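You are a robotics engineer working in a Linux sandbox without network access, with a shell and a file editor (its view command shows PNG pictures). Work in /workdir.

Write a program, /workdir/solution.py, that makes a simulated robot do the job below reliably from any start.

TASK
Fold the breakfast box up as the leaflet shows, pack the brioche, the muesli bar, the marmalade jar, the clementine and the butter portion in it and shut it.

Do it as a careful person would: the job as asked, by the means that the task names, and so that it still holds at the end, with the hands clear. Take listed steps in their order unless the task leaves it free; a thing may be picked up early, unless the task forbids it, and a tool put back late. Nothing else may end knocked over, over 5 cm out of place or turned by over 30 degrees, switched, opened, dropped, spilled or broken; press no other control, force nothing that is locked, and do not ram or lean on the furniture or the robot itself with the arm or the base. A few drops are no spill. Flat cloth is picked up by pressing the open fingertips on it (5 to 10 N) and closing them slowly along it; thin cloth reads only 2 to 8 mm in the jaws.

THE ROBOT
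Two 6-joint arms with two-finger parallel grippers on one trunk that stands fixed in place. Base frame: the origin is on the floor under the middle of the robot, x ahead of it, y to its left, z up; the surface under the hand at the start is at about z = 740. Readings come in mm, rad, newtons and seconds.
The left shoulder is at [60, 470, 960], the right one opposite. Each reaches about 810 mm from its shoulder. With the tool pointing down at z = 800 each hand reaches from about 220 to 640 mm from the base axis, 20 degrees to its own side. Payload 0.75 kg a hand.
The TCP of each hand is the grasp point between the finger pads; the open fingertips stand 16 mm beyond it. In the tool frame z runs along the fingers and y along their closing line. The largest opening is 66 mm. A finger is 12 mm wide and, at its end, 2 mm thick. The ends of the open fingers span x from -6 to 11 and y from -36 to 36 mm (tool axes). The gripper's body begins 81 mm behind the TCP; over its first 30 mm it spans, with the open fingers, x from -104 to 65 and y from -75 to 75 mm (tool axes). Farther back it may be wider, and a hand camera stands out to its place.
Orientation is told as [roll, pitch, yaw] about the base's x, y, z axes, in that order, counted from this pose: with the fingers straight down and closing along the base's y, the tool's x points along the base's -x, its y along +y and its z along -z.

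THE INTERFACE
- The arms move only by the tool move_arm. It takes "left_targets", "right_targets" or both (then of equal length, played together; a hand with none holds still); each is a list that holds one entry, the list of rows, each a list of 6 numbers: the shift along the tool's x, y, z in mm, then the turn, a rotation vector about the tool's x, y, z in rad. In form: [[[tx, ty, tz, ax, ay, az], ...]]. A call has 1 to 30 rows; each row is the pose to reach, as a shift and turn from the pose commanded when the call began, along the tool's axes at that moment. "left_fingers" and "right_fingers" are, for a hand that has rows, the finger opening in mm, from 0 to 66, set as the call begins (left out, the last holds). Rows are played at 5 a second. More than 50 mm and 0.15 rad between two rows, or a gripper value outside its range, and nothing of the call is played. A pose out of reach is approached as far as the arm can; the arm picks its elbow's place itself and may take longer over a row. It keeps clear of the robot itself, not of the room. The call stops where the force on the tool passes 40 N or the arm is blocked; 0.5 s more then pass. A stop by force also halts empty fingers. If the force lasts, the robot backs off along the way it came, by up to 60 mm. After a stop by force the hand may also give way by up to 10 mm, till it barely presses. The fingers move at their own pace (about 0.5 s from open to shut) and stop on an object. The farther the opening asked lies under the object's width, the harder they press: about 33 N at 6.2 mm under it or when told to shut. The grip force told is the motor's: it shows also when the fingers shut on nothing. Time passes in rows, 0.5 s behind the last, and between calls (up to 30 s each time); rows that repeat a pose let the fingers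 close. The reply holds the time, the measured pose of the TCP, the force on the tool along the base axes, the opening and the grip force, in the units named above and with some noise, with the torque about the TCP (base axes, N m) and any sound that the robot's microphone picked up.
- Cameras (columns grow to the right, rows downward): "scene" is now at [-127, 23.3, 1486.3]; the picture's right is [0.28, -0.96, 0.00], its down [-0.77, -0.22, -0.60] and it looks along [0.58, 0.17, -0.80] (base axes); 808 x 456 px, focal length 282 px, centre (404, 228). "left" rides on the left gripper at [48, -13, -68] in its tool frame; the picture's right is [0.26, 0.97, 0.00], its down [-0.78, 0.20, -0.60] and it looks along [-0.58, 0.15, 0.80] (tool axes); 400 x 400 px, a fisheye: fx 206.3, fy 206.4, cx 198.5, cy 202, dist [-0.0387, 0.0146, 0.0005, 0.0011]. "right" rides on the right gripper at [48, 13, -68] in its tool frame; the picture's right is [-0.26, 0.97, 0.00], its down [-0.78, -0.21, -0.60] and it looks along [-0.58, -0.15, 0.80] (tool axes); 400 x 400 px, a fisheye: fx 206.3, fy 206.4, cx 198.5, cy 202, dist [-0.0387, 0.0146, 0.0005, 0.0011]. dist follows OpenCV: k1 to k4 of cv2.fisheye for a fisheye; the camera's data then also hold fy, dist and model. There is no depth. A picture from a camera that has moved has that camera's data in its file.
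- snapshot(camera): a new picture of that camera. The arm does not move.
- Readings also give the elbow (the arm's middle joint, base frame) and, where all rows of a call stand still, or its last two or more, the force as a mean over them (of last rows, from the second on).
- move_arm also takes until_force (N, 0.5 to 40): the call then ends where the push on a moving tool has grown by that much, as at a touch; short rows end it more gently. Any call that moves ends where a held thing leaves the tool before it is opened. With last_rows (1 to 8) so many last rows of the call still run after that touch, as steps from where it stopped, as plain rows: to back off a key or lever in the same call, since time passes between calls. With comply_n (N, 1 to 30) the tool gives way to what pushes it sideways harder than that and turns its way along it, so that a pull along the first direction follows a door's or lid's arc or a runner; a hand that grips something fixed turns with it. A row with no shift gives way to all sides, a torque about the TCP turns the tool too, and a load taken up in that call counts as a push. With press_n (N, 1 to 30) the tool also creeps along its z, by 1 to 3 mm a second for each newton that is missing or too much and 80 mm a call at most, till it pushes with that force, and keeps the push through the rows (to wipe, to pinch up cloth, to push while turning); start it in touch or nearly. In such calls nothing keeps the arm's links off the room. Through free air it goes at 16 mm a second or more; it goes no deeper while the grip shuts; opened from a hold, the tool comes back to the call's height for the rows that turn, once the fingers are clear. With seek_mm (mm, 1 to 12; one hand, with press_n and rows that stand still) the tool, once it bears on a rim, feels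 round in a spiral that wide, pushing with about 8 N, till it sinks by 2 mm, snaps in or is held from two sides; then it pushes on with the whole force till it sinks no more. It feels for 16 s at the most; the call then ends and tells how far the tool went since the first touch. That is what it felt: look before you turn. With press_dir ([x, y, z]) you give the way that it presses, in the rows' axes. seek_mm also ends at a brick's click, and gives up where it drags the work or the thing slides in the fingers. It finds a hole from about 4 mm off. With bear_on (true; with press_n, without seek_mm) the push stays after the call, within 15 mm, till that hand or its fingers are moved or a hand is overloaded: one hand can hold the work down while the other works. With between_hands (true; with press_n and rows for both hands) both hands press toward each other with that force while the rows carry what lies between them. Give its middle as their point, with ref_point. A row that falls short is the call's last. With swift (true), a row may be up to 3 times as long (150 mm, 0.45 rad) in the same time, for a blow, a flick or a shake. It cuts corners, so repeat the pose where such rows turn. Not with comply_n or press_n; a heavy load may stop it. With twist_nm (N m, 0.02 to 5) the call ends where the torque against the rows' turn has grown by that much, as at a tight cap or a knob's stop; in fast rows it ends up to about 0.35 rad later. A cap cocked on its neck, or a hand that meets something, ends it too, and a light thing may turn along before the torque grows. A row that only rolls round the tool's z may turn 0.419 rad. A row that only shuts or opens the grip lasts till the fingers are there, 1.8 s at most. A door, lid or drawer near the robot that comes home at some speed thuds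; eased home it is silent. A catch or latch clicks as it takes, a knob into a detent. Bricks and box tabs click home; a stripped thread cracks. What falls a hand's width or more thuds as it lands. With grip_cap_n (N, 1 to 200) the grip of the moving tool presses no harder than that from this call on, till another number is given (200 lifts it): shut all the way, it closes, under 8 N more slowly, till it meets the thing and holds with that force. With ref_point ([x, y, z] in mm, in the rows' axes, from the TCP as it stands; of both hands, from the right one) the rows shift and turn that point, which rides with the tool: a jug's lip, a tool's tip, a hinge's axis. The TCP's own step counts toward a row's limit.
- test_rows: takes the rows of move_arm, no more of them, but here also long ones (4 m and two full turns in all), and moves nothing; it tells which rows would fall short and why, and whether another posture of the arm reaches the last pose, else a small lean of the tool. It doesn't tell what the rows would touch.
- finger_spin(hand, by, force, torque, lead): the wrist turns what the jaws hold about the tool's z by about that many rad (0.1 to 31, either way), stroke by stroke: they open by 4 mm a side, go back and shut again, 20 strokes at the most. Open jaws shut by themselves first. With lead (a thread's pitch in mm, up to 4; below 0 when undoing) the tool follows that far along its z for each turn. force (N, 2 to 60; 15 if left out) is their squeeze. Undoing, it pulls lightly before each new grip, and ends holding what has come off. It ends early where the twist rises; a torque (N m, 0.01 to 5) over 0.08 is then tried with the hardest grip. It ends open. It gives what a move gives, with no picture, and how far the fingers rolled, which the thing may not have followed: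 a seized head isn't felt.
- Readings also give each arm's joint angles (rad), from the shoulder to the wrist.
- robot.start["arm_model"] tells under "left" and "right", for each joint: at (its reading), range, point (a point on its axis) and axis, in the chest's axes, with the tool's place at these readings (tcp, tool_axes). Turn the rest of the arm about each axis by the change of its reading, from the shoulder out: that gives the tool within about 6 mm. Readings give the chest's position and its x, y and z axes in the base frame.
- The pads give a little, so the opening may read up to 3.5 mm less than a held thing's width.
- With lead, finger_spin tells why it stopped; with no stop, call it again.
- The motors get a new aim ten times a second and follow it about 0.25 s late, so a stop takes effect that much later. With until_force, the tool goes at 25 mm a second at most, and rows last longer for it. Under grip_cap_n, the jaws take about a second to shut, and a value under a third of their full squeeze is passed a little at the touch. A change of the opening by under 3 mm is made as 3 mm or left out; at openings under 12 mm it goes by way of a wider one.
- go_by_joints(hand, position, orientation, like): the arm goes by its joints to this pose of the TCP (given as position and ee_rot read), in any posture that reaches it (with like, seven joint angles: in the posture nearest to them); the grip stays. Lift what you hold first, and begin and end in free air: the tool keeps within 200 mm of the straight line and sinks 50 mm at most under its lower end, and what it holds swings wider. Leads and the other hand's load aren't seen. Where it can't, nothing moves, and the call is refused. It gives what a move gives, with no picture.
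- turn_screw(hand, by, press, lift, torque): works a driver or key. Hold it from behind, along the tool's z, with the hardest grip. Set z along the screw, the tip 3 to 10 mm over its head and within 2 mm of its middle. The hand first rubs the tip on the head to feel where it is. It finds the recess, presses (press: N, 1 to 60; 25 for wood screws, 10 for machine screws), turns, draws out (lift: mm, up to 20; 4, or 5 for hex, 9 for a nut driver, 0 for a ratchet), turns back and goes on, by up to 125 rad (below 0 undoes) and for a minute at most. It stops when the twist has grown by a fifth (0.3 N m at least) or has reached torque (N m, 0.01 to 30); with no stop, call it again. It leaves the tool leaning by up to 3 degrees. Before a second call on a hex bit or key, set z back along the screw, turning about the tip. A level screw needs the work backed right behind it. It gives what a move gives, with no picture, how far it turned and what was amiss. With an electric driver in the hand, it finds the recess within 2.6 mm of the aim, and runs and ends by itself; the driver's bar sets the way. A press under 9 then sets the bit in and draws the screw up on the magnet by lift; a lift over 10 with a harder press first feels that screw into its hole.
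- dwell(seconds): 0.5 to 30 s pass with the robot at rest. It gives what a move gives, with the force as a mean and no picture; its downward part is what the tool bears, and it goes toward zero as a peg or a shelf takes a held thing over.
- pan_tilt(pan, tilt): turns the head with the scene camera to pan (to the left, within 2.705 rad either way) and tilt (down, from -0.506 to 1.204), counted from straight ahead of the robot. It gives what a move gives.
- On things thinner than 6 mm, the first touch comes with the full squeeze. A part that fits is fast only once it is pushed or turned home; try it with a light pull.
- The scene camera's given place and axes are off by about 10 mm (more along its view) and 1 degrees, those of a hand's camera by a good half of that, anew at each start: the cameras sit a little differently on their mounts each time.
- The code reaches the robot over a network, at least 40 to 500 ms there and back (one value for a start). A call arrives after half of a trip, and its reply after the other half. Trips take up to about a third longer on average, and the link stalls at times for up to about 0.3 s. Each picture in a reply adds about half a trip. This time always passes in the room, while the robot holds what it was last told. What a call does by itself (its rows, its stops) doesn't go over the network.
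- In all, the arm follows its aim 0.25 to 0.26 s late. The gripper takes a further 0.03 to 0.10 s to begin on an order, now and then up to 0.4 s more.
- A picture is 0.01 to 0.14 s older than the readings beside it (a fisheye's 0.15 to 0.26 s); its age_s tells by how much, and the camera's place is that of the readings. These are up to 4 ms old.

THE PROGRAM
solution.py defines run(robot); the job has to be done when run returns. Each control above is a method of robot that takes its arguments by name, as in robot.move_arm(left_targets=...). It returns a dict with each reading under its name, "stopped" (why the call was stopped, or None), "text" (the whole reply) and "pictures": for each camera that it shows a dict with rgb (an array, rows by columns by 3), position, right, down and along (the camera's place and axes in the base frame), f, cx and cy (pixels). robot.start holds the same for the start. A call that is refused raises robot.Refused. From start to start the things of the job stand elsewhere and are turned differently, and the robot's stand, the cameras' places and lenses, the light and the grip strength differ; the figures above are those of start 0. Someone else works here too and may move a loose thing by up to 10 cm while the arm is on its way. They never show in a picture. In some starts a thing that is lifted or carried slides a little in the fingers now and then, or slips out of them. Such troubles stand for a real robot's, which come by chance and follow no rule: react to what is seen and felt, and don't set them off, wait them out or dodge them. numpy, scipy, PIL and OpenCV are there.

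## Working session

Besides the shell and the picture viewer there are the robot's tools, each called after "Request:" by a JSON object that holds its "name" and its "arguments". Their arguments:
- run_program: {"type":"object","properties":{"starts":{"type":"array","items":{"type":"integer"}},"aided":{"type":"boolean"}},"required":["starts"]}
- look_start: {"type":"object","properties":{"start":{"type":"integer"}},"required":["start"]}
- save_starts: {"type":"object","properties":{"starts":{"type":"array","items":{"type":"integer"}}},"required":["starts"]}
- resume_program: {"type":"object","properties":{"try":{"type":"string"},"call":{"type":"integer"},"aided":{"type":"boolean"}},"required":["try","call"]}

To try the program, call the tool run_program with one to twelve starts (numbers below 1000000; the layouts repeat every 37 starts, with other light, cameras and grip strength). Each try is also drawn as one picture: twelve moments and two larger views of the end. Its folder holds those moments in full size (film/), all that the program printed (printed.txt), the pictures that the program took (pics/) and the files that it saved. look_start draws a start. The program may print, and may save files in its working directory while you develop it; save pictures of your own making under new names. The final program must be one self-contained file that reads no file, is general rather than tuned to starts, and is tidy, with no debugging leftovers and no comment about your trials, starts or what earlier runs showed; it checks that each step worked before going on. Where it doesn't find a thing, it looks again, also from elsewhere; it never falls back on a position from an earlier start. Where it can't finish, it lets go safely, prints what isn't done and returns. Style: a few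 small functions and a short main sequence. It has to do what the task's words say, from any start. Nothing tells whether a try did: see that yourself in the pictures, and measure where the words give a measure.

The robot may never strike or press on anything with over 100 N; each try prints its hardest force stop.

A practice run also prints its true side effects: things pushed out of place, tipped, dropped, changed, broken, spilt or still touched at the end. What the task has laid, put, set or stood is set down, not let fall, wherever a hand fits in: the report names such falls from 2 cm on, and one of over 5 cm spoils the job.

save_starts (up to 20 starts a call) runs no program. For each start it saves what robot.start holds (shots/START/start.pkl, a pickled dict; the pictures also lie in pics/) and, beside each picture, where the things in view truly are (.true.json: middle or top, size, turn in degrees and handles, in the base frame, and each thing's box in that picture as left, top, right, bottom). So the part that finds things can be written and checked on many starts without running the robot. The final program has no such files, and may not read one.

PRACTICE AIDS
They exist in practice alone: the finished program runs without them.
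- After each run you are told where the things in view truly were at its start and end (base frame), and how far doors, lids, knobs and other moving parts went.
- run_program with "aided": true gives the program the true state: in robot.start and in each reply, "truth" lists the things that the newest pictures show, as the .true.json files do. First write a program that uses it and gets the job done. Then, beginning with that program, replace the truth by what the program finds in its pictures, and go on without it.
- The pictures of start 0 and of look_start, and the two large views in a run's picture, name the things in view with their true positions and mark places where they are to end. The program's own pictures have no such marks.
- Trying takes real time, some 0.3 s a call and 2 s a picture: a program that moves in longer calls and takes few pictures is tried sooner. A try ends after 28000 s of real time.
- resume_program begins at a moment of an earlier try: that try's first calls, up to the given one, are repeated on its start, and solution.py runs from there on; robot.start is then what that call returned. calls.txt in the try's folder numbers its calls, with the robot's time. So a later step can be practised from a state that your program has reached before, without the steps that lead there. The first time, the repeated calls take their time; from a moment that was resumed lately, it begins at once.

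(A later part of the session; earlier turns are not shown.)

```bash
cd /workdir; cat dev/p2b_food.py dev/p3_room.py dev/p8_job.py dev/dbg.py dev/aid.py
```

```text
# ---------------------------------------------------------------- the food
# A colour is log(red / green) + i log(green / blue), with the table taken as grey.

CRUST, GREEN, GOLD, ORANGE, YELLOW, BLUE = 0.28 + 0.42j, -0.4 + 0.28j, 0.15 + 0.52j, 0.46 + 0.82j, 0.08 + 0.38j, -0.17 - 0.15j


def slab_gap(points, length, width, height, corner):
    """How far points lie outside a slab with round corners; negative inside it."""
    q = np.abs(points[..., :2]) - (length / 2 - corner, width / 2 - corner)
    return np.maximum(np.linalg.norm(np.maximum(q, 0), axis=-1) + np.minimum(q.max(-1), 0) - corner, points[..., 2] - height)


class Food:
    """A thing to pack: its slab, its place in the box, how it is gripped, and its coloured patches (slab, colours)."""

    def __init__(self, name, slab, slot, grip_height, squeeze, *patches):
        self.name, self.slab, self.slot, self.patches = name, slab, slot, patches
        self.grip_height, self.squeeze, self.round = grip_height, squeeze, slab[0] == slab[1]
        self.frame, self.fetched, self.packed = None, False, False

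    def gap(self, points):
        return slab_gap(apply(inv(self.frame), points), *self.slab)


def nearest(foods, points):
    """How far points lie from the nearest of these foods that has been seen."""
    return np.min([np.full(points.shape[:-1], 500)] + [food.gap(points) for food in foods if food.frame is not None], 0)


def breakfast():
    return [Food("muesli bar", (115, 33, 18, 2), (-6, 1, 0), 6, 4, ((115, 35, 9, 2), [GREEN])),
            Food("butter portion", (44, 32, 16, 2), (64, -38, 90), 6, 3, ((46, 36, 9, 2), [YELLOW, BLUE]), ((44, 15, 15, 2), [BLUE])),
            Food("clementine", (52, 52, 38, 26), (-43, 50, 0), 11, 4, ((52, 52, 19, 26), [ORANGE])),
            Food("marmalade jar", (40, 40, 40, 20), (42, 48, 0), 14, 9, ((39, 39, 38, 19), [GOLD])),
            Food("brioche", (115, 52, 34, 10), (-18, -59, 0), 11, 3, ((84, 46, 16, 19), [CRUST]))]


# ---------------------------------------------------------------- room to work in

HAND = np.array([(x, y, z, 1) for xs, w, zs in (((-32, 24), 75, (-86, -112)), ((-108,), 22, (-101, -151)),
                                                ((61,), 28, (-72, -110)), ((-45, 45), 45, (-260,)))
                 for x in xs for y in (-w, w) for z in zs], float).T
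LEAFLET_WIDTH, LEAFLET_HEIGHT, LEAFLET_SLOPE = 420.0, 270.0, 0.45


class Room:
    """What stands round the box: the leaflet, the table with the wall on its right, and the food."""

    def __init__(self, leaflet, table):
        self.leaflet, self.table, self.food = leaflet, table, breakfast()

    @property
    def loose(self):
        return [food for food in self.food if not food.packed]

    def gap(self, points):
        x, y, z = np.moveaxis(apply(inv(self.leaflet), points), -1, 0)
        leaflet = np.maximum(np.maximum(LEAFLET_SLOPE * z - x, np.abs(y) - LEAFLET_WIDTH / 2), z - LEAFLET_HEIGHT)
        return np.minimum(leaflet, apply(inv(self.table), points)[..., 1])

    def eases(self, arm, path, on_card=True):
        """For each way round of the hand: 1 or more if the path is comfortable, under 0 if it can't be done."""
        out, path = [], np.concatenate([backed(path[..., :1, :, :], 60), path], -3)
        inset, _, height = np.moveaxis(apply(inv(self.table), path[..., :3, 3]), -1, 0)
        backing = np.minimum(np.where(height < 4, inset / 15 - 1.3, np.inf), (path[..., 0, 3] - 250) / 25) + 3 * (not on_card)
        for flip in FLIPS:
            points = np.swapaxes((path @ flip)[..., :3, :] @ HAND, -1, -2)
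            platform = np.maximum(points[..., 0] - 190, points[..., 2] - 850)
            gap = np.minimum(np.minimum(self.gap(points) - 5, platform), 20 * (points[..., 2] - TABLE - CARD))
            q = arm.joints_for(path @ flip)
            slack, jump = np.minimum(q - Q_LOW, Q_HIGH - q).min(-1), np.abs(np.diff(q, axis=-2)).max((-1, -2)) > 4
            out.append(np.min([slack / 0.16, gap.min(-1) / 15, backing], (0, -1)) - 3 * jump)
        return np.array(out)

    def ease(self, arm, path):
        return self.eases(arm, path).max(0)

    def easiest(self, box, arm, *plans):
        return max(plans, key=lambda plan: min(self.ease(arm, plan(box)), 1))

    def footing(self, box, frames):
        """Like ease, for the box lying at each of these frames."""
        points = Box(np.eye(4), box.angles).points(3) @ np.swapaxes(frames[:, :3, :3], 1, 2) + frames[:, None, :3, 3]
        score = np.minimum((self.gap(points).min(1) - 8) / 15, apply(inv(self.table), points[:, :12])[..., 0].min(1) / 30)
        return np.minimum(score, np.maximum(0.7 + nearest(self.loose, points).min(1) / 100, 0.6))

    def best_frame(self, box, tasks, turns):
        """Where the box should lie for these tasks: each is an arm and the plans that it can choose from."""
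        frames = np.array([box.frame] + [pose((x, y, TABLE), rz(a * DEG)) for x in range(320, 521, 15)
                                         for y in range(-340, 61, 20) for a in turns])
        score = np.minimum(self.footing(box, frames), 1)
        for arm, *plans in tasks:
            alive = score > min(score.max() - 1, -0.7)
            frames = frames[alive]
            eases = [self.ease(arm, frames[:, None] @ plan(Box(np.eye(4), box.angles))) for plan in plans]
            score = np.minimum(score[alive], np.max(eases, 0))
        way = np.linalg.norm((frames - box.frame)[:, :2] * (200, 0, 0, 1), axis=(1, 2))
        return frames[np.argmax(score - way / 1500 - 0.2 * (way > 0))]

    def swept(self, box, goal, tasks):
        """The points, low over the table, that the box passes on its way to a goal and the hands in their tasks there."""
        points, there = [Box(blend(box.frame, goal, t), box.angles).points() for t in np.linspace(0, 1, 8)], Box(goal, box.angles)
        for arm, *plans in tasks:
            path = self.easiest(there, arm, *plans)(there)
            points += [(T @ FLIPS[np.argmax(self.eases(arm, path))] @ HAND)[:3].T - 10 * UP for T in path]
        points = np.concatenate(points)
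        return points[points[:, 2] < TABLE + 65]


# ---------------------------------------------------------------- the job

def outlooks(arm, target):
    """Varied poses of a hand, well above the table, from which its camera sees the target."""
    way = (target - arm.shoulder)[:2]
    far = np.clip(np.linalg.norm(way) - 30, 420, 610)
    for radius, swing, height, tilt, roll in ((280, 0, 290, (far - 400) / 7, 0), (far - 40, 14, 200, 20, -85),
                                              (far, 0, 110, 25, -20), (far - 40, -12, 200, 20, 60), (far, 0, 230, 45, 145)):
        p = arm.shoulder[:2] + radius * rz(swing * DEG)[:2, :2] @ unit(way)
        yield reaching(arm, (min(p[0], 460), p[1], TABLE + height), tilt) @ pose(R=rz(-roll * DEG))


class Job:
    """The robot and what it knows of the room and the box."""

    def __init__(self, robot):
        self.body, self.room, self.box, self.head = Body(robot), None, None, None

    def view(self, arm=None):
        if arm is None:
            return View(self.body.picture("scene"), self.head)
        self.body.wait(0.5)
        return View(self.body.picture(arm.name), arm.forward(arm.q + arm.offsets) @ arm.mount)

    def look(self, arm, ranges={}):
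        self.box = track(self.box, [self.view(arm), self.view()], ranges)

    def seek(self, food, view, others, middle=(480, 80), span=400):
        """Looks for a food on the table, where the box and these others aren't. Tells whether it is seen."""
        def vacant(points):
            x, y, _ = apply(inv(self.room.table), points).T
            around = (points + grid((-15, 15), (-15, 15), [food.slab[2] / 2])[:, None]).reshape(-1, 3)
            in_sight = np.isinf(first_hit(self.box.frames(), view.frame[:3, 3], around)).reshape(4, -1).sum(0) > 2
            return in_sight & (x > 0) & (x < TABLE_SIZE[0]) & (y < TABLE_SIZE[1]) & (self.room.gap(points) > 0) & (nearest(others, points) > 8)
        frame, clearness = find_food(food, view, vacant, middle, span); dbg_food(self, food, view, frame, clearness)
        if clearness > 0.28:
            food.frame = frame
        return clearness > 0.28

    def locate_food(self, views):
        """Finds the food that isn't packed yet in as many of these views as it takes."""
        found = []
        for view in views:
            for food in self.room.loose:
                if food not in found and self.seek(food, view, found):
                    found.append(food)
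            if len(found) == len(self.room.loose):
                break
        return found

    def overviews(self):
        """Views of the table: by the head, and then by the hands from ever new places."""
        yield self.view()
        for arm, target in ((self.body.left, (350, 100, TABLE)), (self.body.right, (500, -100, TABLE))):
            for T in outlooks(arm, target):
                self.body.travel(arm, raised(T, 40), 66)
                view = self.view(arm)
                self.body.retire(arm)
                yield view

    def survey(self):
        body = self.body
        body.play({arm: arm.swing([drawn_up(arm.goal), drawn_up(np.eye(6)[0] * 0.15)]) for arm in body.arms}, free=True)
        for pan in (-0.1, -0.5, 0.3):
            body.robot.pan_tilt(pan=pan, tilt=0.85)
            body.wait(0.5)
            scene = self.view()
            blank, clearness = find_blank(scene)
            if clearness > 0.12:
                break
        else:
            raise Trouble("the blank is not to be seen")
        shots = {arm: [] for arm in body.arms}
        for arm in body.arms:
            for T in outlooks(arm, apply(blank, (0, 40, 0))):
                body.play({arm: arm.swing([arm.joints_for(T)])}, {arm: 66}, True)
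                shots[arm].append((self.view(arm), arm.q, arm.opening))
            body.retire(arm)
        self.box, counts = calibrate(scene, blank, shots); self.shots = shots; self.scene = scene
        self.head, self.room = scene.frame, Room(find_leaflet(scene), find_table(scene))
        self.locate_food([scene] + [shot[0] for shot in shots[body.left]])

# ---- debugging aids
import pickle, json
np.set_printoptions(suppress=True, precision=1, linewidth=200)
SHORT = {'left side':'far','right side':'near','left front ear':'farFE','right front ear':'nearFE','left back ear':'farBE','right back ear':'nearBE','front wall':'front','wall top':'top','inner wall':'inner','back wall':'back','lid':'lid','left lid wing':'farW','right lid wing':'nearW','lid flap':'flap'}
def tbox(truth):
    t = [t for t in truth if t['name'] == 'breakfast box'][0]
    B = pose((t['centre'][0], t['centre'][1], 740), rz((t['yaw'] - 180) * DEG))
    H = {SHORT[x['name'][14:]]: x for x in truth if x['name'][14:] in SHORT}
    P = [((0, 0), t['centre'])] + [(FLAT[k], x['centre']) for k, x in H.items() if k in FLAT and x['centre'][2] < 746]
    if len(P) > 2:
        f = lambda d: np.r_[np.concatenate([(apply(B @ pose((d[0], d[1], 0), rz(d[2] * DEG)), (*p, 0)) - c)[:2] for p, c in P]), d[2]]
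        d = least_squares(f, np.zeros(3), loss='cauchy').x
        B = B @ pose((d[0], d[1], 0), rz(d[2] * DEG))
    return B
FLAT = dict(far=(130.5, 0), near=(-130.5, 0), front=(0, 125.6), back=(0, -125.6), lid=(0, -246.1), flap=(0, -362.7))
def tang(b, k): return ([t['now'] for t in b.reply['truth'] if SHORT.get(t['name'][14:]) == k] + [np.nan])[0]
_seen = {}
def tstate(truth):
    o = ''
    for t in truth or []:
        n = t['name'][14:]
        if t['name'] == 'breakfast box': o += f"box{[int(c) for c in t['centre']]} {(t['yaw'])%360-180:.0f} t{t['tilt']} "
        if n in SHORT and abs(t['now'] - _seen.get(n, 0)) > 1.5: _seen[n] = t['now']; o += f"{SHORT[n]}={t['now']:.0f} "
    return o
def say(b, tag, arm, B):
    r = b.reply; x = [l for l in r['text'].split('\n') if not l.startswith(('left_', 'right_', 'chest', 'head', 'time_s', 'left joints', 'right joints', 'stops so'))]
    print(f"{tag:8s} tip{apply(inv(B), arm.tip[:3, 3])} aim{apply(inv(B), arm.aim[:3, 3])} F{(B[:3,:3].T @ arm.force).round(0)} o{arm.opening} g{r[arm.name + '_finger_force']} | {tstate(r.get('truth'))}", *x)
def felt(a):
    e = a.joints(a.told) - a.q - a.lead(a.goal); w = 1 / np.array([3, 20, 10, 4, 4, 4])
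    A = np.array([a.strain_for(a.q, f) for f in np.eye(3)]).T
    return np.linalg.lstsq(A * w[:, None], e * w, rcond=None)[0]
OFFS = {12: ([-33.8, -2.0, -6.0, 65.3, 43.7, -36.2], [-6.7, -14.1, 17.2, 44.0, -31.2, -35.6]), 26: ([11.8,12.7,-10.5,-54.2,12.2,-47.0], [-7.0,1.6,-10.9,19.2,18.9,-8.0])}
def setup(robot, n):
    b = Body(Counting(robot)); b.left.offsets, b.right.offsets = np.array(OFFS[n]) / 1000
    return b, b.left, b.right
_play = Body.play
def _play2(self, *a, **k):
    ok = _play(self, *a, **k)
    if not ok: print('  !!', *[l[:160] for l in self.reply['text'].split('\n') if 'reach' in l or 'stopped' in l])
    return ok
Body.play = _play2
LONG = dict(farFE='far front ear', nearFE='near front ear', farBE='far back ear', nearBE='near back ear', farW='far wing', nearW='near wing')
_ang = {}; _last = [None]
def truebox(b, look=None):
    tr = b.robot.snapshot(camera=look)['truth'] if look else b.reply['truth']
    _last[0] = tr
    for t in tr:
        k = SHORT.get(t['name'][14:])
        if k: _ang[LONG.get(k, k)] = t['now']
    return Box(tbox(tr), {**dict.fromkeys(PANELS, 0.0), **_ang})
def rp(b, tag, arm):
    e = arm.tip[:3, 3] - arm.aim[:3, 3]
    snd = [l for l in b.reply['text'].split('\n') if 'heard' in l]
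    print(tag, f"e{e.round().astype(int)} F{arm.force.round().astype(int)} o{arm.opening:.0f}", tstate(b.reply.get('truth')), *snd)
NCALL = [0]
class Counting:
    def __init__(s, r): s.r = r
    def __getattr__(s, k):
        v = getattr(s.r, k)
        if k in ('start', 'Refused'): return v
        NCALL[0] += 1; return v

import time
SIZES = {'brioche': (115, 52, 34), 'muesli bar': (115, 33, 18), 'marmalade jar': (40, 40, 40), 'clementine': (52, 52, 38), 'butter portion': (44, 32, 16)}
class TF:
    def __init__(s, t): s.frame, s.size = pose(t['centre'], rz(t['yaw'] * DEG)), np.array(SIZES[t['name']], float)
_best = Room.best_frame
def _best2(self, box, tasks, turns):
    t = time.time(); F = _best(self, box, tasks, turns); B = Box(F, box.angles)
    print('frame', place_of(F).round(), 'foot %.1f' % self.footing(box, F[None])[0], [float(round(max(self.ease(a, p(B)) for p in ps), 1)) for a, *ps in tasks], '%.0fs' % (time.time() - t))
    return F
Room.best_frame = _best2
def adopt(arm, T, force):
    T = T @ max(FLIPS, key=lambda f: (T @ f)[:3, 0] @ arm.tip[:3, 0])
    q = arm.joints_for(T); arm.rows([(q, arm.strain_for(q, force))]); return T
import builtins, traceback, copy
LOG = []; _out = []
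def logto():
    f = open('log.txt', 'w', buffering=1); globals()['print'] = lambda *a, **k: builtins.print(*a, file=f, **k)
def pack_view(v):
    return dict({k: x for k, x in v.lens.items() if k != 'rgb'}, png=cv2.imencode('.png', np.asarray(v.lens['rgb']))[1]), v.frame
def unpack_view(p): return View(dict(p[0], rgb=cv2.imdecode(p[0]['png'], 1)), p[1])
_truths = []
def _picture(self, camera):
    r = self.robot.snapshot(camera=camera); _truths.append(r.get('truth') or []); return r['pictures'][camera]
Body.picture = _picture
def true_now(job):
    tr = list({t['name']: t for t in sum(_truths[-2:], [])}.values())
    for t in tr:
        k = SHORT.get(t['name'][14:])
        if k: _ang[LONG.get(k, k)] = t['now']
    F = job.gauge @ tbox(tr) if any(t['name'] == 'breakfast box' for t in tr) else job.box.frame
    return tr, Box(F, {**dict.fromkeys(PANELS, 0.0), **_ang})
_look = Job.look; _view = Job.view; _views = []
def _view2(self, *a, **k):
    v = _view(self, *a, **k); _views.append(v); del _views[:-2]; return v
Job.view = _view2
AIDED = [False]
def _look2(job, arm, *a, **k):
    pred = (job.box.frame, dict(job.box.angles)); _look(job, arm, *a, **k)
    if not _truths[-1]: return print('  look', NCALL[0], place_of(job.box.frame), {n: round(x) for n, x in job.box.angles.items() if abs(x - pred[1][n]) > 2})
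    tr, box = true_now(job); vis = {LONG.get(SHORT[t['name'][14:]], SHORT[t['name'][14:]]) for t in tr if t['name'][14:] in SHORT}
    LOG.append(dict(n=NCALL[0], arm=arm.name, views=[pack_view(v) for v in _views], pred=pred, args=a, true=(box.frame, dict(box.angles)), got=(job.box.frame, dict(job.box.angles)), truth=tr))
    dp = place_of(job.box.frame) - place_of(box.frame); da = {n: (round(job.box.angles[n]), round(box.angles[n])) for n in vis if n not in ('top', 'inner') and abs(job.box.angles[n] - box.angles[n]) > 3}
    print('  look', NCALL[0], tstate(tr), *(['ERR', dp, da] if da or (abs(dp) > (3, 3, 1)).any() else []))
    if AIDED[0]: job.box = box
Job.look = _look2
MARKS = {}
def mark(job, name):
    print('==', name, NCALL[0], 't=%.0f' % job.body.reply['time_s'])
    MARKS[name] = copy.deepcopy(dict(n=NCALL[0], arms=[vars(a) for a in job.body.arms], box=(job.box.frame, job.box.angles), head=job.head, gauge=job.gauge, ang=_ang,
                       room=(job.room.leaflet, job.room.table), food={f.name: (f.frame, f.packed) for f in job.room.food}))
def restore(robot, blob):
    import base64; s = min(pickle.loads(base64.b64decode(blob)), key=lambda s: sum(np.abs(a['reading'][:3, 3] - robot.start[a['name'] + '_position']).sum() for a in s['arms'])); job = Job(Counting(robot)); NCALL[0] = s['n']
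    for a, v in zip(job.body.arms, s['arms']): vars(a).update(v); a.read(robot.start)
    job.box, job.head, job.gauge, job.room = Box(*s['box']), s['head'], s['gauge'], Room(*s['room']); _ang.update(s['ang'])
    for f in job.room.food:
        F, p = s['food'].get(f.name, (None, False)); f.frame, f.packed = (F, p) if isinstance(p, bool) else (lying(place_of(F)), False)
    return job
def begin(robot):
    logto()
    if 'STATE' in globals(): return restore(robot, STATE)
    job = Job(Counting(robot)); job.survey(); job.gauge = np.eye(4)
    job.truth0 = tr = list({t['name']: t for t in sum(_truths, [])}.values())
    if tr:
        job.gauge = job.box.frame @ inv(tbox(tr))
        print('cal', place_of(job.box.frame) - place_of(tbox(tr)), *[(a.offsets * 1000).round() for a in job.body.arms], place_of(job.room.leaflet), place_of(job.room.table))
    return job
def steps(job, *ss):
    try:
        for step in ss: mark(job, step.__name__); step(job)
        mark(job, 'end')
    except Exception:
        print(traceback.format_exc()[-700:])
    d = dict(log=LOG, flog=FLOG, marks=MARKS, cal=[(a.offsets, a.mount) for a in job.body.arms], head=job.head, room=(job.room.leaflet, job.room.table), gauge=job.gauge)
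    if hasattr(job, 'shots'): d.update(survey=[pack_view(job.scene)] + [pack_view(s[0]) for a in job.shots for s in job.shots[a]], qs=[s[1:] for a in job.shots for s in job.shots[a]], truth0=job.truth0)
    pickle.dump(d, open('log.pkl', 'wb'))
def st(job, tag, arm):
    if not job.body.reply.get('truth'): return rp(job.body, tag, arm)
    b = job.body; tr = b.reply['truth']; C = inv(Box(job.gauge @ tbox(tr)).crease('front'))
    h = apply(C, apply(arm.tip, [(0, s * arm.opening / 2, 0) for s in (-1, 1)])); h = h[np.argsort(-h[:, 0])]
    print(tag, 'out', h[0, ::2].round(), 'in', h[1, ::2].round(), 'o%.0f' % arm.opening, 'e', (C[:3, :3] @ (arm.tip - arm.aim)[:3, 3]).round(), 'F', C[:3, :3] @ felt(arm), 'box', apply(C, job.box.crease('front')[:3, 3])[:2].round(),
          *['%s%.0f' % (k[0] + k[-2:] * ('E' in k), tang(b, k)) for k in ('front', 'top', 'inner', 'far', 'farFE', 'near', 'nearFE')], *[l for l in b.reply['text'].split('\n') if 'heard' in l])
FLOG = []
def dbg_food(job, food, view, frame, c):
    t = [t for t in _truths[-1] + (sum(_truths, []) if NCALL[0] < 40 else []) if t['name'] == food.name]; e = None
    if t:
        e = place_of(frame) - place_of(getattr(job, 'gauge', np.eye(4)) @ pose(t[0]['centre'], rz(t[0]['yaw'] * DEG))); e[2] = 0 if food.round else (e[2] + 90) % 180 - 90
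    if not FLOG or FLOG[-1]['id'] != (id(view), NCALL[0]): FLOG.append(dict(id=(id(view), NCALL[0]), n=NCALL[0], view=pack_view(view), truth=_truths[-1], box=(job.box.frame, dict(job.box.angles)), name=food.name))
    if not view.distant or c < 0.35 or (t and np.abs(e).max() > 10): print('  food', NCALL[0], food.name[:4], 'S' if view.distant else 'H', '%.2f' % c, place_of(frame).round() if e is None else e)
def fp(job, tag, arm, food):
    t = [t for t in job.body.reply.get('truth') or [] if t['name'] == food.name]; o = ''
    if t: c = apply(job.gauge, t[0]['centre']); o = 'hand%s box%s yaw%.0f tilt%s' % (apply(inv(arm.tip), c).round(), apply(inv(job.box.frame), c).round(), (t[0]['yaw'] - place_of(job.box.frame)[2] + 90) % 180 - 90, t[0]['tilt'])
    rp(job.body, '%s %s g%.1f' % (tag, o, job.body.reply[arm.name + '_finger_force']), arm)
```

```bash
cd /workdir; cat dev/p4_see.py
```

```text
# ---------------------------------------------------------------- seeing

MOUNTS = {name: pose((47.8, 13.3 * s, -68), Rotation.from_matrix(
    [[-0.256 * s, -0.776, -0.5765], [0.967, -0.205 * s, -0.153 * s], [0, -0.5965, 0.8027]]).as_matrix())
    for name, s in (("left", -1), ("right", 1))}
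FINGER_EDGES = (((8.8, 3.4, 13.7), (16.1, 18.9, -22.8), 14), ((-21.5, 5.5, -39.6), (-2.7, 0.4, 12.0), 18),
                ((2.8, 0.0, 16.0), (7.0, 0.1, 16.1), 3))


class View:
    """A picture and the pose of its camera."""

    def __init__(self, picture, frame=None):
        self.lens, self.frame, self.distant = picture, frame, "dist" not in picture
        if frame is None:
            axes = np.transpose([picture["right"], picture["down"], picture["along"]])
            self.frame = pose(picture["position"], Rotation.from_matrix(axes).as_matrix())
        self.rgb = cv2.GaussianBlur(np.asarray(picture["rgb"], np.float32), (0, 0), 0.7)
        self.tone = np.log(self.rgb + 12)
        self.brown = self.tone[..., 0] - self.tone[..., 2]

    def project(self, points, frame=None):
        frame, lens = self.frame if frame is None else frame, self.lens
        c = (points - frame[:3, 3]) @ frame[:3, :3]
        scale = 1 / np.maximum(c[..., 2], 1)
        if "dist" in lens:
            r = np.hypot(c[..., 0], c[..., 1]) + 1e-9
            angle = np.arctan2(r, c[..., 2])
            scale = angle * np.polyval([*lens["dist"][::-1], 1], angle ** 2) / r
        return c[..., :2] * scale[..., None] * (lens["f"], lens.get("fy", lens["f"])) + (lens["cx"], lens["cy"])

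    def profiles(self, points, outs, reach, frame=None):
        """Lines of pixels across edges, a quarter pixel apart: their places, their colours and their directions."""
        at = self.project(points, frame)
        normals = unit(self.project(points + outs, frame) - at)
        pixels = at[:, None] + normals[:, None] * np.arange(-reach - 2, reach + 2.1, 0.25)[:, None]
        return pixels, sample(self.rgb, pixels), normals


def sample(image, pixels):
    """The values of an image at an array of pixels; 0 outside it."""
    flat = pixels.reshape(-1, 2).astype(np.float32)
    block = np.resize(flat, (len(flat) // 4096 + 1, 4096, 2))
    values = cv2.remap(image, block, None, cv2.INTER_LINEAR)
    return values.reshape(-1, *image.shape[2:])[:len(flat)].reshape(pixels.shape[:-1] + image.shape[2:])


def grid(*axes):
    return np.stack(np.meshgrid(*axes, indexing="ij"), -1).reshape(-1, len(axes)).astype(float)


def lying(places):
    """Frames on the table for places given as x, y and degrees."""
    x, y, a = np.moveaxis(np.asarray(places, float), -1, 0)
    c, s, o = np.cos(a * DEG), np.sin(a * DEG), 0 * a
    return np.moveaxis([[c, -s, o, x], [s, c, o, y], [o, o, o + 1, o + TABLE], [o, o, o, o + 1]], (0, 1), (-2, -1))


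def place_of(frame):
    return np.r_[frame[:2, 3], np.arctan2(frame[1, 0], frame[0, 0]) / DEG]


def spread(places, points):
    frames = lying(places)
    return points @ np.swapaxes(frames[:, :3, :3], 1, 2) + frames[:, None, :3, 3]


def search(score, middle, span, step, rounds=3):
    """The parameters with the best score, on ever finer grids."""
    middle, span, step = (np.array(v, float) for v in (middle, span, step))
    for _ in range(rounds):
        trials = middle + grid(*(np.arange(-n, n + 1) for n in np.round(span / step))) * step
        scores = np.concatenate([score(part) for part in np.array_split(trials, len(trials) // 2000 + 1)])
        middle, span, step = trials[scores.argmax()], np.minimum(span, step), step / 3
    return middle, scores.max()


def strongest(strength, pixels, least):
    """For each profile the pixel of its strongest edge, and whether that is a clear one."""
    best, most = strength.argmax(1), strength.max(1)
    near = np.abs(np.arange(strength.shape[1]) - best[:, None]) < 8
    weights = near * np.maximum(strength - 0.7 * most[:, None], 1e-6)
    found = (pixels[:, 8:-8] * weights[..., None]).sum(1) / weights.sum(1, keepdims=True)
    return found, (most > least) & (best > 1) & (best < strength.shape[1] - 2)


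def finger_points(opening):
    """Points on the fingers' edges in the tool's axes, and the directions of these edges."""
    lines = [(np.linspace(a, b, n) + (0, opening / 2, 0))[::s] * (1, s, 1) for s in (-1, 1) for a, b, n in FINGER_EDGES]
    return np.concatenate(lines), np.concatenate([unit(np.gradient(line, axis=0)) for line in lines])


def match_fingers(view, mount, opening, reach):
    points, along = finger_points(opening)
    pixels, colours, normals = view.profiles(points, unit(np.cross(along, points - mount[:3, 3])), reach, mount)
    grey = colours.mean(-1)
    found, clear = strongest((grey[:, 16:] - grey[:, :-16]) * (grey[:, :-16] < 110), pixels, 15)
    return points[clear], found[clear], normals[clear]


def rim_points():
    """Points along the edges of all panels: the panel's number, the point, the way out of the panel, the edge's way."""
    rows = []
    for number, (*_, outline) in enumerate(PANELS.values()):
        corners = np.c_[outline, np.full(len(outline), CARD / 2)]
        for a, b in zip(corners, np.roll(corners, 1, 0)):
            out, n = np.cross(unit(b - a), UP), int(np.linalg.norm(b - a) / 5)
            out *= np.sign(out @ (a - corners.mean(0)))
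            rows += [(number, a + (b - a) * t, out, unit(b - a)) for t in (np.arange(n) + 0.5) / max(n, 1)]
    return [np.array(column) for column in zip(*rows)]


RIM_PANEL, RIM_POINT, RIM_OUT, RIM_ALONG = rim_points()
HULLS = [ConvexHull(outline).equations for *_, outline in PANELS.values()]


def carried(frames, vectors, shift=1):
    return np.einsum("nij,nj->ni", frames[:, :3, :3], vectors) + shift * frames[:, :3, 3]


def first_hit(frames, eye, points):
    """How far along each line of sight the first panel is met, the point being at 1."""
    nearest = np.full(len(points), np.inf)
    for frame, hull in zip(frames, HULLS):
        start, rays = apply(inv(frame), eye), (points - eye) @ frame[:3, :3]
        for z in (0.3, CARD - 0.3):
            t = (z - start[2]) / (rays[:, 2] + 1e-9)
            inside = ((start[:2] + rays[:, :2] * t[:, None]) @ hull[:, :2].T + hull[:, 2]).max(1) < 0
            nearest = np.where(inside & (t > 0), np.minimum(nearest, t), nearest)
    return nearest


def contours(box, view):
    """The box's edges as a view shows them: panels, places in these, places, ways out, and which have no card behind."""
    frames, eye = box.frames(), view.frame[:3, 3]
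    own = frames[RIM_PANEL]
    outs = unit(np.cross(carried(own, RIM_POINT) - eye, carried(own, RIM_ALONG, 0)))
    outs *= np.sign((outs * carried(own, RIM_OUT, 0)).sum(1, keepdims=True))
    local = RIM_POINT + UP * CARD / 2 * np.sign((outs * own[:, :3, 2]).sum(1, keepdims=True))
    points = carried(own, local)
    distance = np.linalg.norm(points - eye, axis=1, keepdims=True)
    beside = np.concatenate([points + outs * d for d in (0.5, 4.5, 4.5 + 2 * distance / view.lens["f"])])
    depth = (first_hit(frames, eye, beside).reshape(3, -1).min(0) - 1) * distance[:, 0]
    free = depth > 20
    return RIM_PANEL[free], local[free], points[free], outs[free], np.isinf(depth[free])


def match_card(view, box, reach):
    """Finds the box's edges within so many pixels of where they should be; also gives the panels of those it misses."""
    panels, local, points, outs, outermost = contours(box, view)
    pixels, colours, normals = view.profiles(points, outs, reach)
    total, blue = colours.sum(-1), colours[..., 2]
    brown = (colours[..., 0] - blue) / (total + 10)
    fitting = np.where(outermost[:, None], brown[:, :-16] - brown[:, 16:] > 0.06, np.minimum(brown[:, :-16], brown[:, 16:]) > 0.11)
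    found, clear = strongest((blue[:, 12:-4] - blue[:, 4:-12]) * fitting * (total[:, 16:] > 120), pixels, 6)
    hidden = ((total < 230) & (brown < 0.11)).any(1)
    return panels[clear], local[clear], found[clear], normals[clear], panels[~clear & ~hidden & outermost]


def misfit(view, frame, points, found, normals):
    return ((view.project(points, frame) - found) * normals).sum(1)


def solve(errors, x, spreads, scale):
    """Robust least squares in pixels; each parameter is expected within its spread of 0."""
    for _ in range(4):
        r = errors(x)
        J = np.array([(errors(x + d) - r) * 100 for d in np.eye(len(x)) / 100]).T
        weights = 1 / (scale ** 2 + r ** 2)
        x = x - np.linalg.solve(J.T * weights @ J + np.diag(spreads ** -2.0), J.T * weights @ r + x / spreads ** 2)
    return x


def find_blank(view):
    """The frame of the flat blank in a view of the whole table, and how well it stands out."""
    *_, points, outs, _ = contours(Box(np.eye(4)), View(view.lens, pose((0, 0, 800))))
    brown = cv2.GaussianBlur(view.brown, (0, 0), 2)

    def score(places):
        inner, outer = (sample(brown, view.project(spread(places, (points + d * outs)[::6]))) for d in (-14, 14))
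        return np.clip(inner - outer, -0.3, 0.3).mean(1)
    place, best = search(score, (430, -120, 0), (250, 450, 78), (22, 22, 6))
    return lying(place), best


def find_leaflet(view):
    """The frame at the foot of the leaflet, from its ten brown drawings."""
    def on_sheet(*rows):
        return np.array([(s * 0.5, y, s * 0.866) for s, ys in rows for y in ys])
    columns = (-154, -51, 51, 154)
    drawings = on_sheet((50, (-120, -102, -84, 84, 102, 120)), (146, columns), (233, columns))
    gaps = on_sheet((50, (-185, -20, 20, 185)), (100, columns), (192, columns), (280, columns))
    brown = cv2.GaussianBlur(view.brown, (0, 0), 2)

    def score(places):
        inner, outer = (sample(brown, view.project(spread(places, points))) for points in (drawings, gaps))
        paper = np.median(outer, 1, keepdims=True)
        return np.minimum(inner - paper, 0.4).mean(1) - np.abs(outer - paper).mean(1)
    return lying(search(score, (700, -150, 0), (250, 600, 30), (20, 20, 6))[0])


def find_table(view):
    """The frame at the near right corner of the table."""
    depth, width = TABLE_SIZE
    sides = [((150, width, 0), (depth - 30, width, 0), (0, 1, 0)), ((150, 0, 0), (depth - 30, 0, 0), (0, -1, 0)),
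             ((depth, 30, 0), (depth, width - 30, 0), (1.5, 0, 0))]
    tone = cv2.GaussianBlur(view.tone, (0, 0), 1.5)

    def score(places):
        inner, outer = (sample(tone, view.project(spread(places, np.concatenate(
            [np.linspace(a, b, 16) + d * np.array(out) for a, b, out in sides])))) for d in (-14, 10))
        return np.sqrt(np.minimum(np.abs(inner - outer).max(-1), 0.4)).mean(1)
    return lying(search(score, (200, -850, 0), (170, 350, 16), (17, 14, 2))[0])


def find_mount(arm, shots):
    """Roughly how far a hand's camera sits off its place, from the fingers in its pictures."""
    def score(shifts):
        total, mount = 0, MOUNTS[arm.name]
        for view, _, opening in shots:
            points, along = finger_points(opening)
            outs = unit(np.cross(along, points - mount[:3, 3]))
            inner, outer = (sample(view.tone, view.project(points + d * outs - shifts[:, None], mount)) for d in (-1, 1))
            total = total + np.clip((outer - inner).mean(-1), -0.5, 0.6).mean(1)
        return total
    return search(score, (0, 0, 0), (15, 15, 15), (1.5, 1.5, 1.5), 2)[0]


def calibrate(scene, blank, shots):
    """Fits the blank, the head camera and each arm's joint offsets and camera to the outlines of card and fingers."""
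    given = scene.frame

    def adopt(x):
        scene.frame = given @ nudge(x[3:9])
        for arm, part in zip(shots, x[9:].reshape(-1, 12)):
            arm.offsets, mount = part[:6] / 200, MOUNTS[arm.name]
            arm.mount = pose(mount[:3, 3] + part[6:9], nudge(part[6:])[:3, :3] @ mount[:3, :3])
            for view, q, _ in shots[arm]:
                view.frame = arm.forward(q + arm.offsets) @ arm.mount
        return Box(lying(place_of(blank) + x[:3]))

    def errors(x):
        frame = adopt(x).frame
        return np.concatenate([misfit(view, None, apply(frame, local), *rest) for view, (_, local, *rest, _) in cards] +
                              [misfit(view, arm.mount, *match) for arm, view, match in fingers])

    views = [scene] + [shot[0] for arm in shots for shot in shots[arm]]
    x = np.concatenate([np.zeros(9)] + [np.r_[np.zeros(6), find_mount(arm, shots[arm]), 0, 0, 0] for arm in shots])
    spreads = np.array([20, 20, 2, 10, 10, 15, 3, 3, 3] + [4, 3, 3, 9, 9, 9, 5, 5, 5, 1.5, 1.5, 1.5] * len(shots))
    for reach in (45, 35, 25, 16, 10, 6, 4, 3, 3):
        box = adopt(x)
        cards = [(view, match_card(view, box, min(reach, 8) if view is scene else reach)) for view in views]
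        fingers = [(arm, view, match_fingers(view, arm.mount, opening, min(reach - 1, 6)))
                   for arm in shots for view, _, opening in shots[arm]]
        x = solve(errors, x, spreads, reach / 6)
    box = adopt(x)
    return box, [(np.abs(misfit(view, None, apply(box.frame, local), *rest)) < 1).sum() for view, (_, local, *rest, _) in cards]


def shift_box(box, views, span):
    """The box moved, within this span, to where its outline stands out best."""
    rims = []
    for view in views:
        *_, points, outs, outermost = contours(box, view)
        rims.append([apply(inv(box.frame), (points + d * outs)[outermost][::5]) for d in (-7, 7)])

    def score(places):
        total = 0
        for view, rim in zip(views, rims):
            inner, outer = (view.project(spread(places, points)) for points in rim)
            step = np.clip(sample(view.brown, inner) - sample(view.brown, outer), -0.3, 0.3)
            total = total + (step * (sample(view.rgb[..., 2], outer) > 70)).sum(1)
        return total
    return Box(lying(search(score, place_of(box.frame), (span, span, span / 4), (9, 9, 3), 2)[0]), box.angles)


def fit_box(box, views, doubts, reaches):
    """Fits the box's place and its doubtful creases (degrees) to its edges, sought within these reaches (mm)."""
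    def model(x):
        return Box(lying(place_of(box.frame) + x[:3]), box.angles).folded({n: box.angles[n] + d for n, d in zip(doubts, x[6:])})

    def errors(x):
        frames = model(x).frames()
        return np.concatenate([misfit(view, pose(x[3:6] * view.distant) @ view.frame, carried(frames[panels], local), found, normals)
                               / (1 + view.distant) for view, (panels, local, found, normals, _) in zip(views, matches)])

    x = np.zeros(6 + len(doubts))
    for reach in reaches:
        matches = [match_card(view, model(x), max(3, reach * (0.35 if view.distant else 1.3))) for view in views]
        x = solve(errors, x, np.array([20, 20, 5, 1, 1, 1, *doubts.values()], float), max(0.5, reach / 6))
    return model(x)


def support(box, views):
    """For each panel, how many points of its edges are seen in their place and how many are not."""
    seen, missed, frames = np.zeros(len(PANELS)), np.zeros(len(PANELS)), box.frames()
    for view in views:
        panels, local, found, normals, others = match_card(view, box, 3)
        close = np.exp(-(misfit(view, None, carried(frames[panels], local), found, normals) / 3) ** 2)
        np.add.at(seen, panels, close)
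        np.add.at(missed, others, 1)
    return seen, missed


def likeliest(boxes, views):
    """The first of these boxes, unless another fits the views clearly better."""
    return max(boxes, key=lambda box: np.subtract(*support(box, views)).sum() + 4 * (box is boxes[0]))


def track(box, views, ranges):
    """The box as a hand's and the head's views show it; ranges name creases that may be anywhere between two angles."""
    fits = []
    for span in (0, 54, 135):
        fits.append(fit_box(shift_box(box, views[-1:], span), views[-1:], {}, (12, 6, 3)))
        seen, missed = support(fits[-1], views[-1:])
        if seen.sum() > max(150, 6 * missed.sum()):
            break
    box, doubts = likeliest(fits, views), {name: 1 for name in ("far", "near", "back") if box.angles[name] > 10}
    for name, (low, high) in ranges.items():
        box = likeliest([box] + [box.folded({name: angle}) for angle in np.arange(low, high, 4)], views)
        if low <= box.angles[name] <= high:
            doubts[name] = 10
    return fit_box(box, views, doubts, (6, 3, 2))


def track_lid(box, view):
    """The box as the head sees it when its lid may be shut, ajar or sprung open."""
    box = fit_box(box.folded({"back": 88, "lid": 92, "flap": 82}), [view], {}, (12, 6, 3))
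    lids = [(88, 76)] + [(back, lid) for back in range(30, 64, 3) for lid in range(28, 64, 3)]
    return likeliest([box] + [box.folded({"back": back, "lid": lid}) for back, lid in lids], [view])


def likeness(view, colours):
    """How much each pixel looks like one of these colours, from 0 to 1."""
    table = sample(view.tone, view.project(grid(range(290, 700, 12), range(-200, 400, 12), [TABLE])))
    red, green, blue = np.moveaxis(view.tone - np.median(table[table[:, 2] >= np.percentile(table[:, 2], 90) - 0.25], 0), -1, 0)
    ratios = ((red - green) + 1j * (green - blue))[..., None] / np.array(colours)
    alike = np.interp(np.abs(ratios), (0.3, 0.7, 1.5, 2.6), (0, 1, 1, 0)) * np.exp(-(ratios.imag * np.abs(colours) / 0.11) ** 2)
    return (alike * (ratios.real > 0)).max(-1).astype(np.float32) * (view.rgb.max(-1) > 60)


def find_food(food, view, vacant, middle, span):
    """The frame at which a food shows best in a vacant part of the table, and how well it does, from 0 to 1."""
    patches = []
    for slab, colours in food.patches:
        points = grid(*(np.linspace(-1, 1, 5 + side // 5) * (side / 2 + 9) for side in slab[:2]), [0])
        weights = np.clip(-slab_gap(points, *slab) / 4, -1, 1)
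        patches.append((likeness(view, colours), points + UP * slab[2], weights / weights[weights > 0].sum()))

    def score(places):
        fits = [sample(image, view.project(spread(places, points))) @ weights for image, points, weights in patches]
        return np.maximum(fits, 0).prod(0) ** (1 / len(fits)) * vacant(lying(places)[:, :3, 3])
    place, best = search(score, (*middle, 0), (span, span, 0 if food.round else 90), (13, 13, 20), 4)
    return lying(place), best
```

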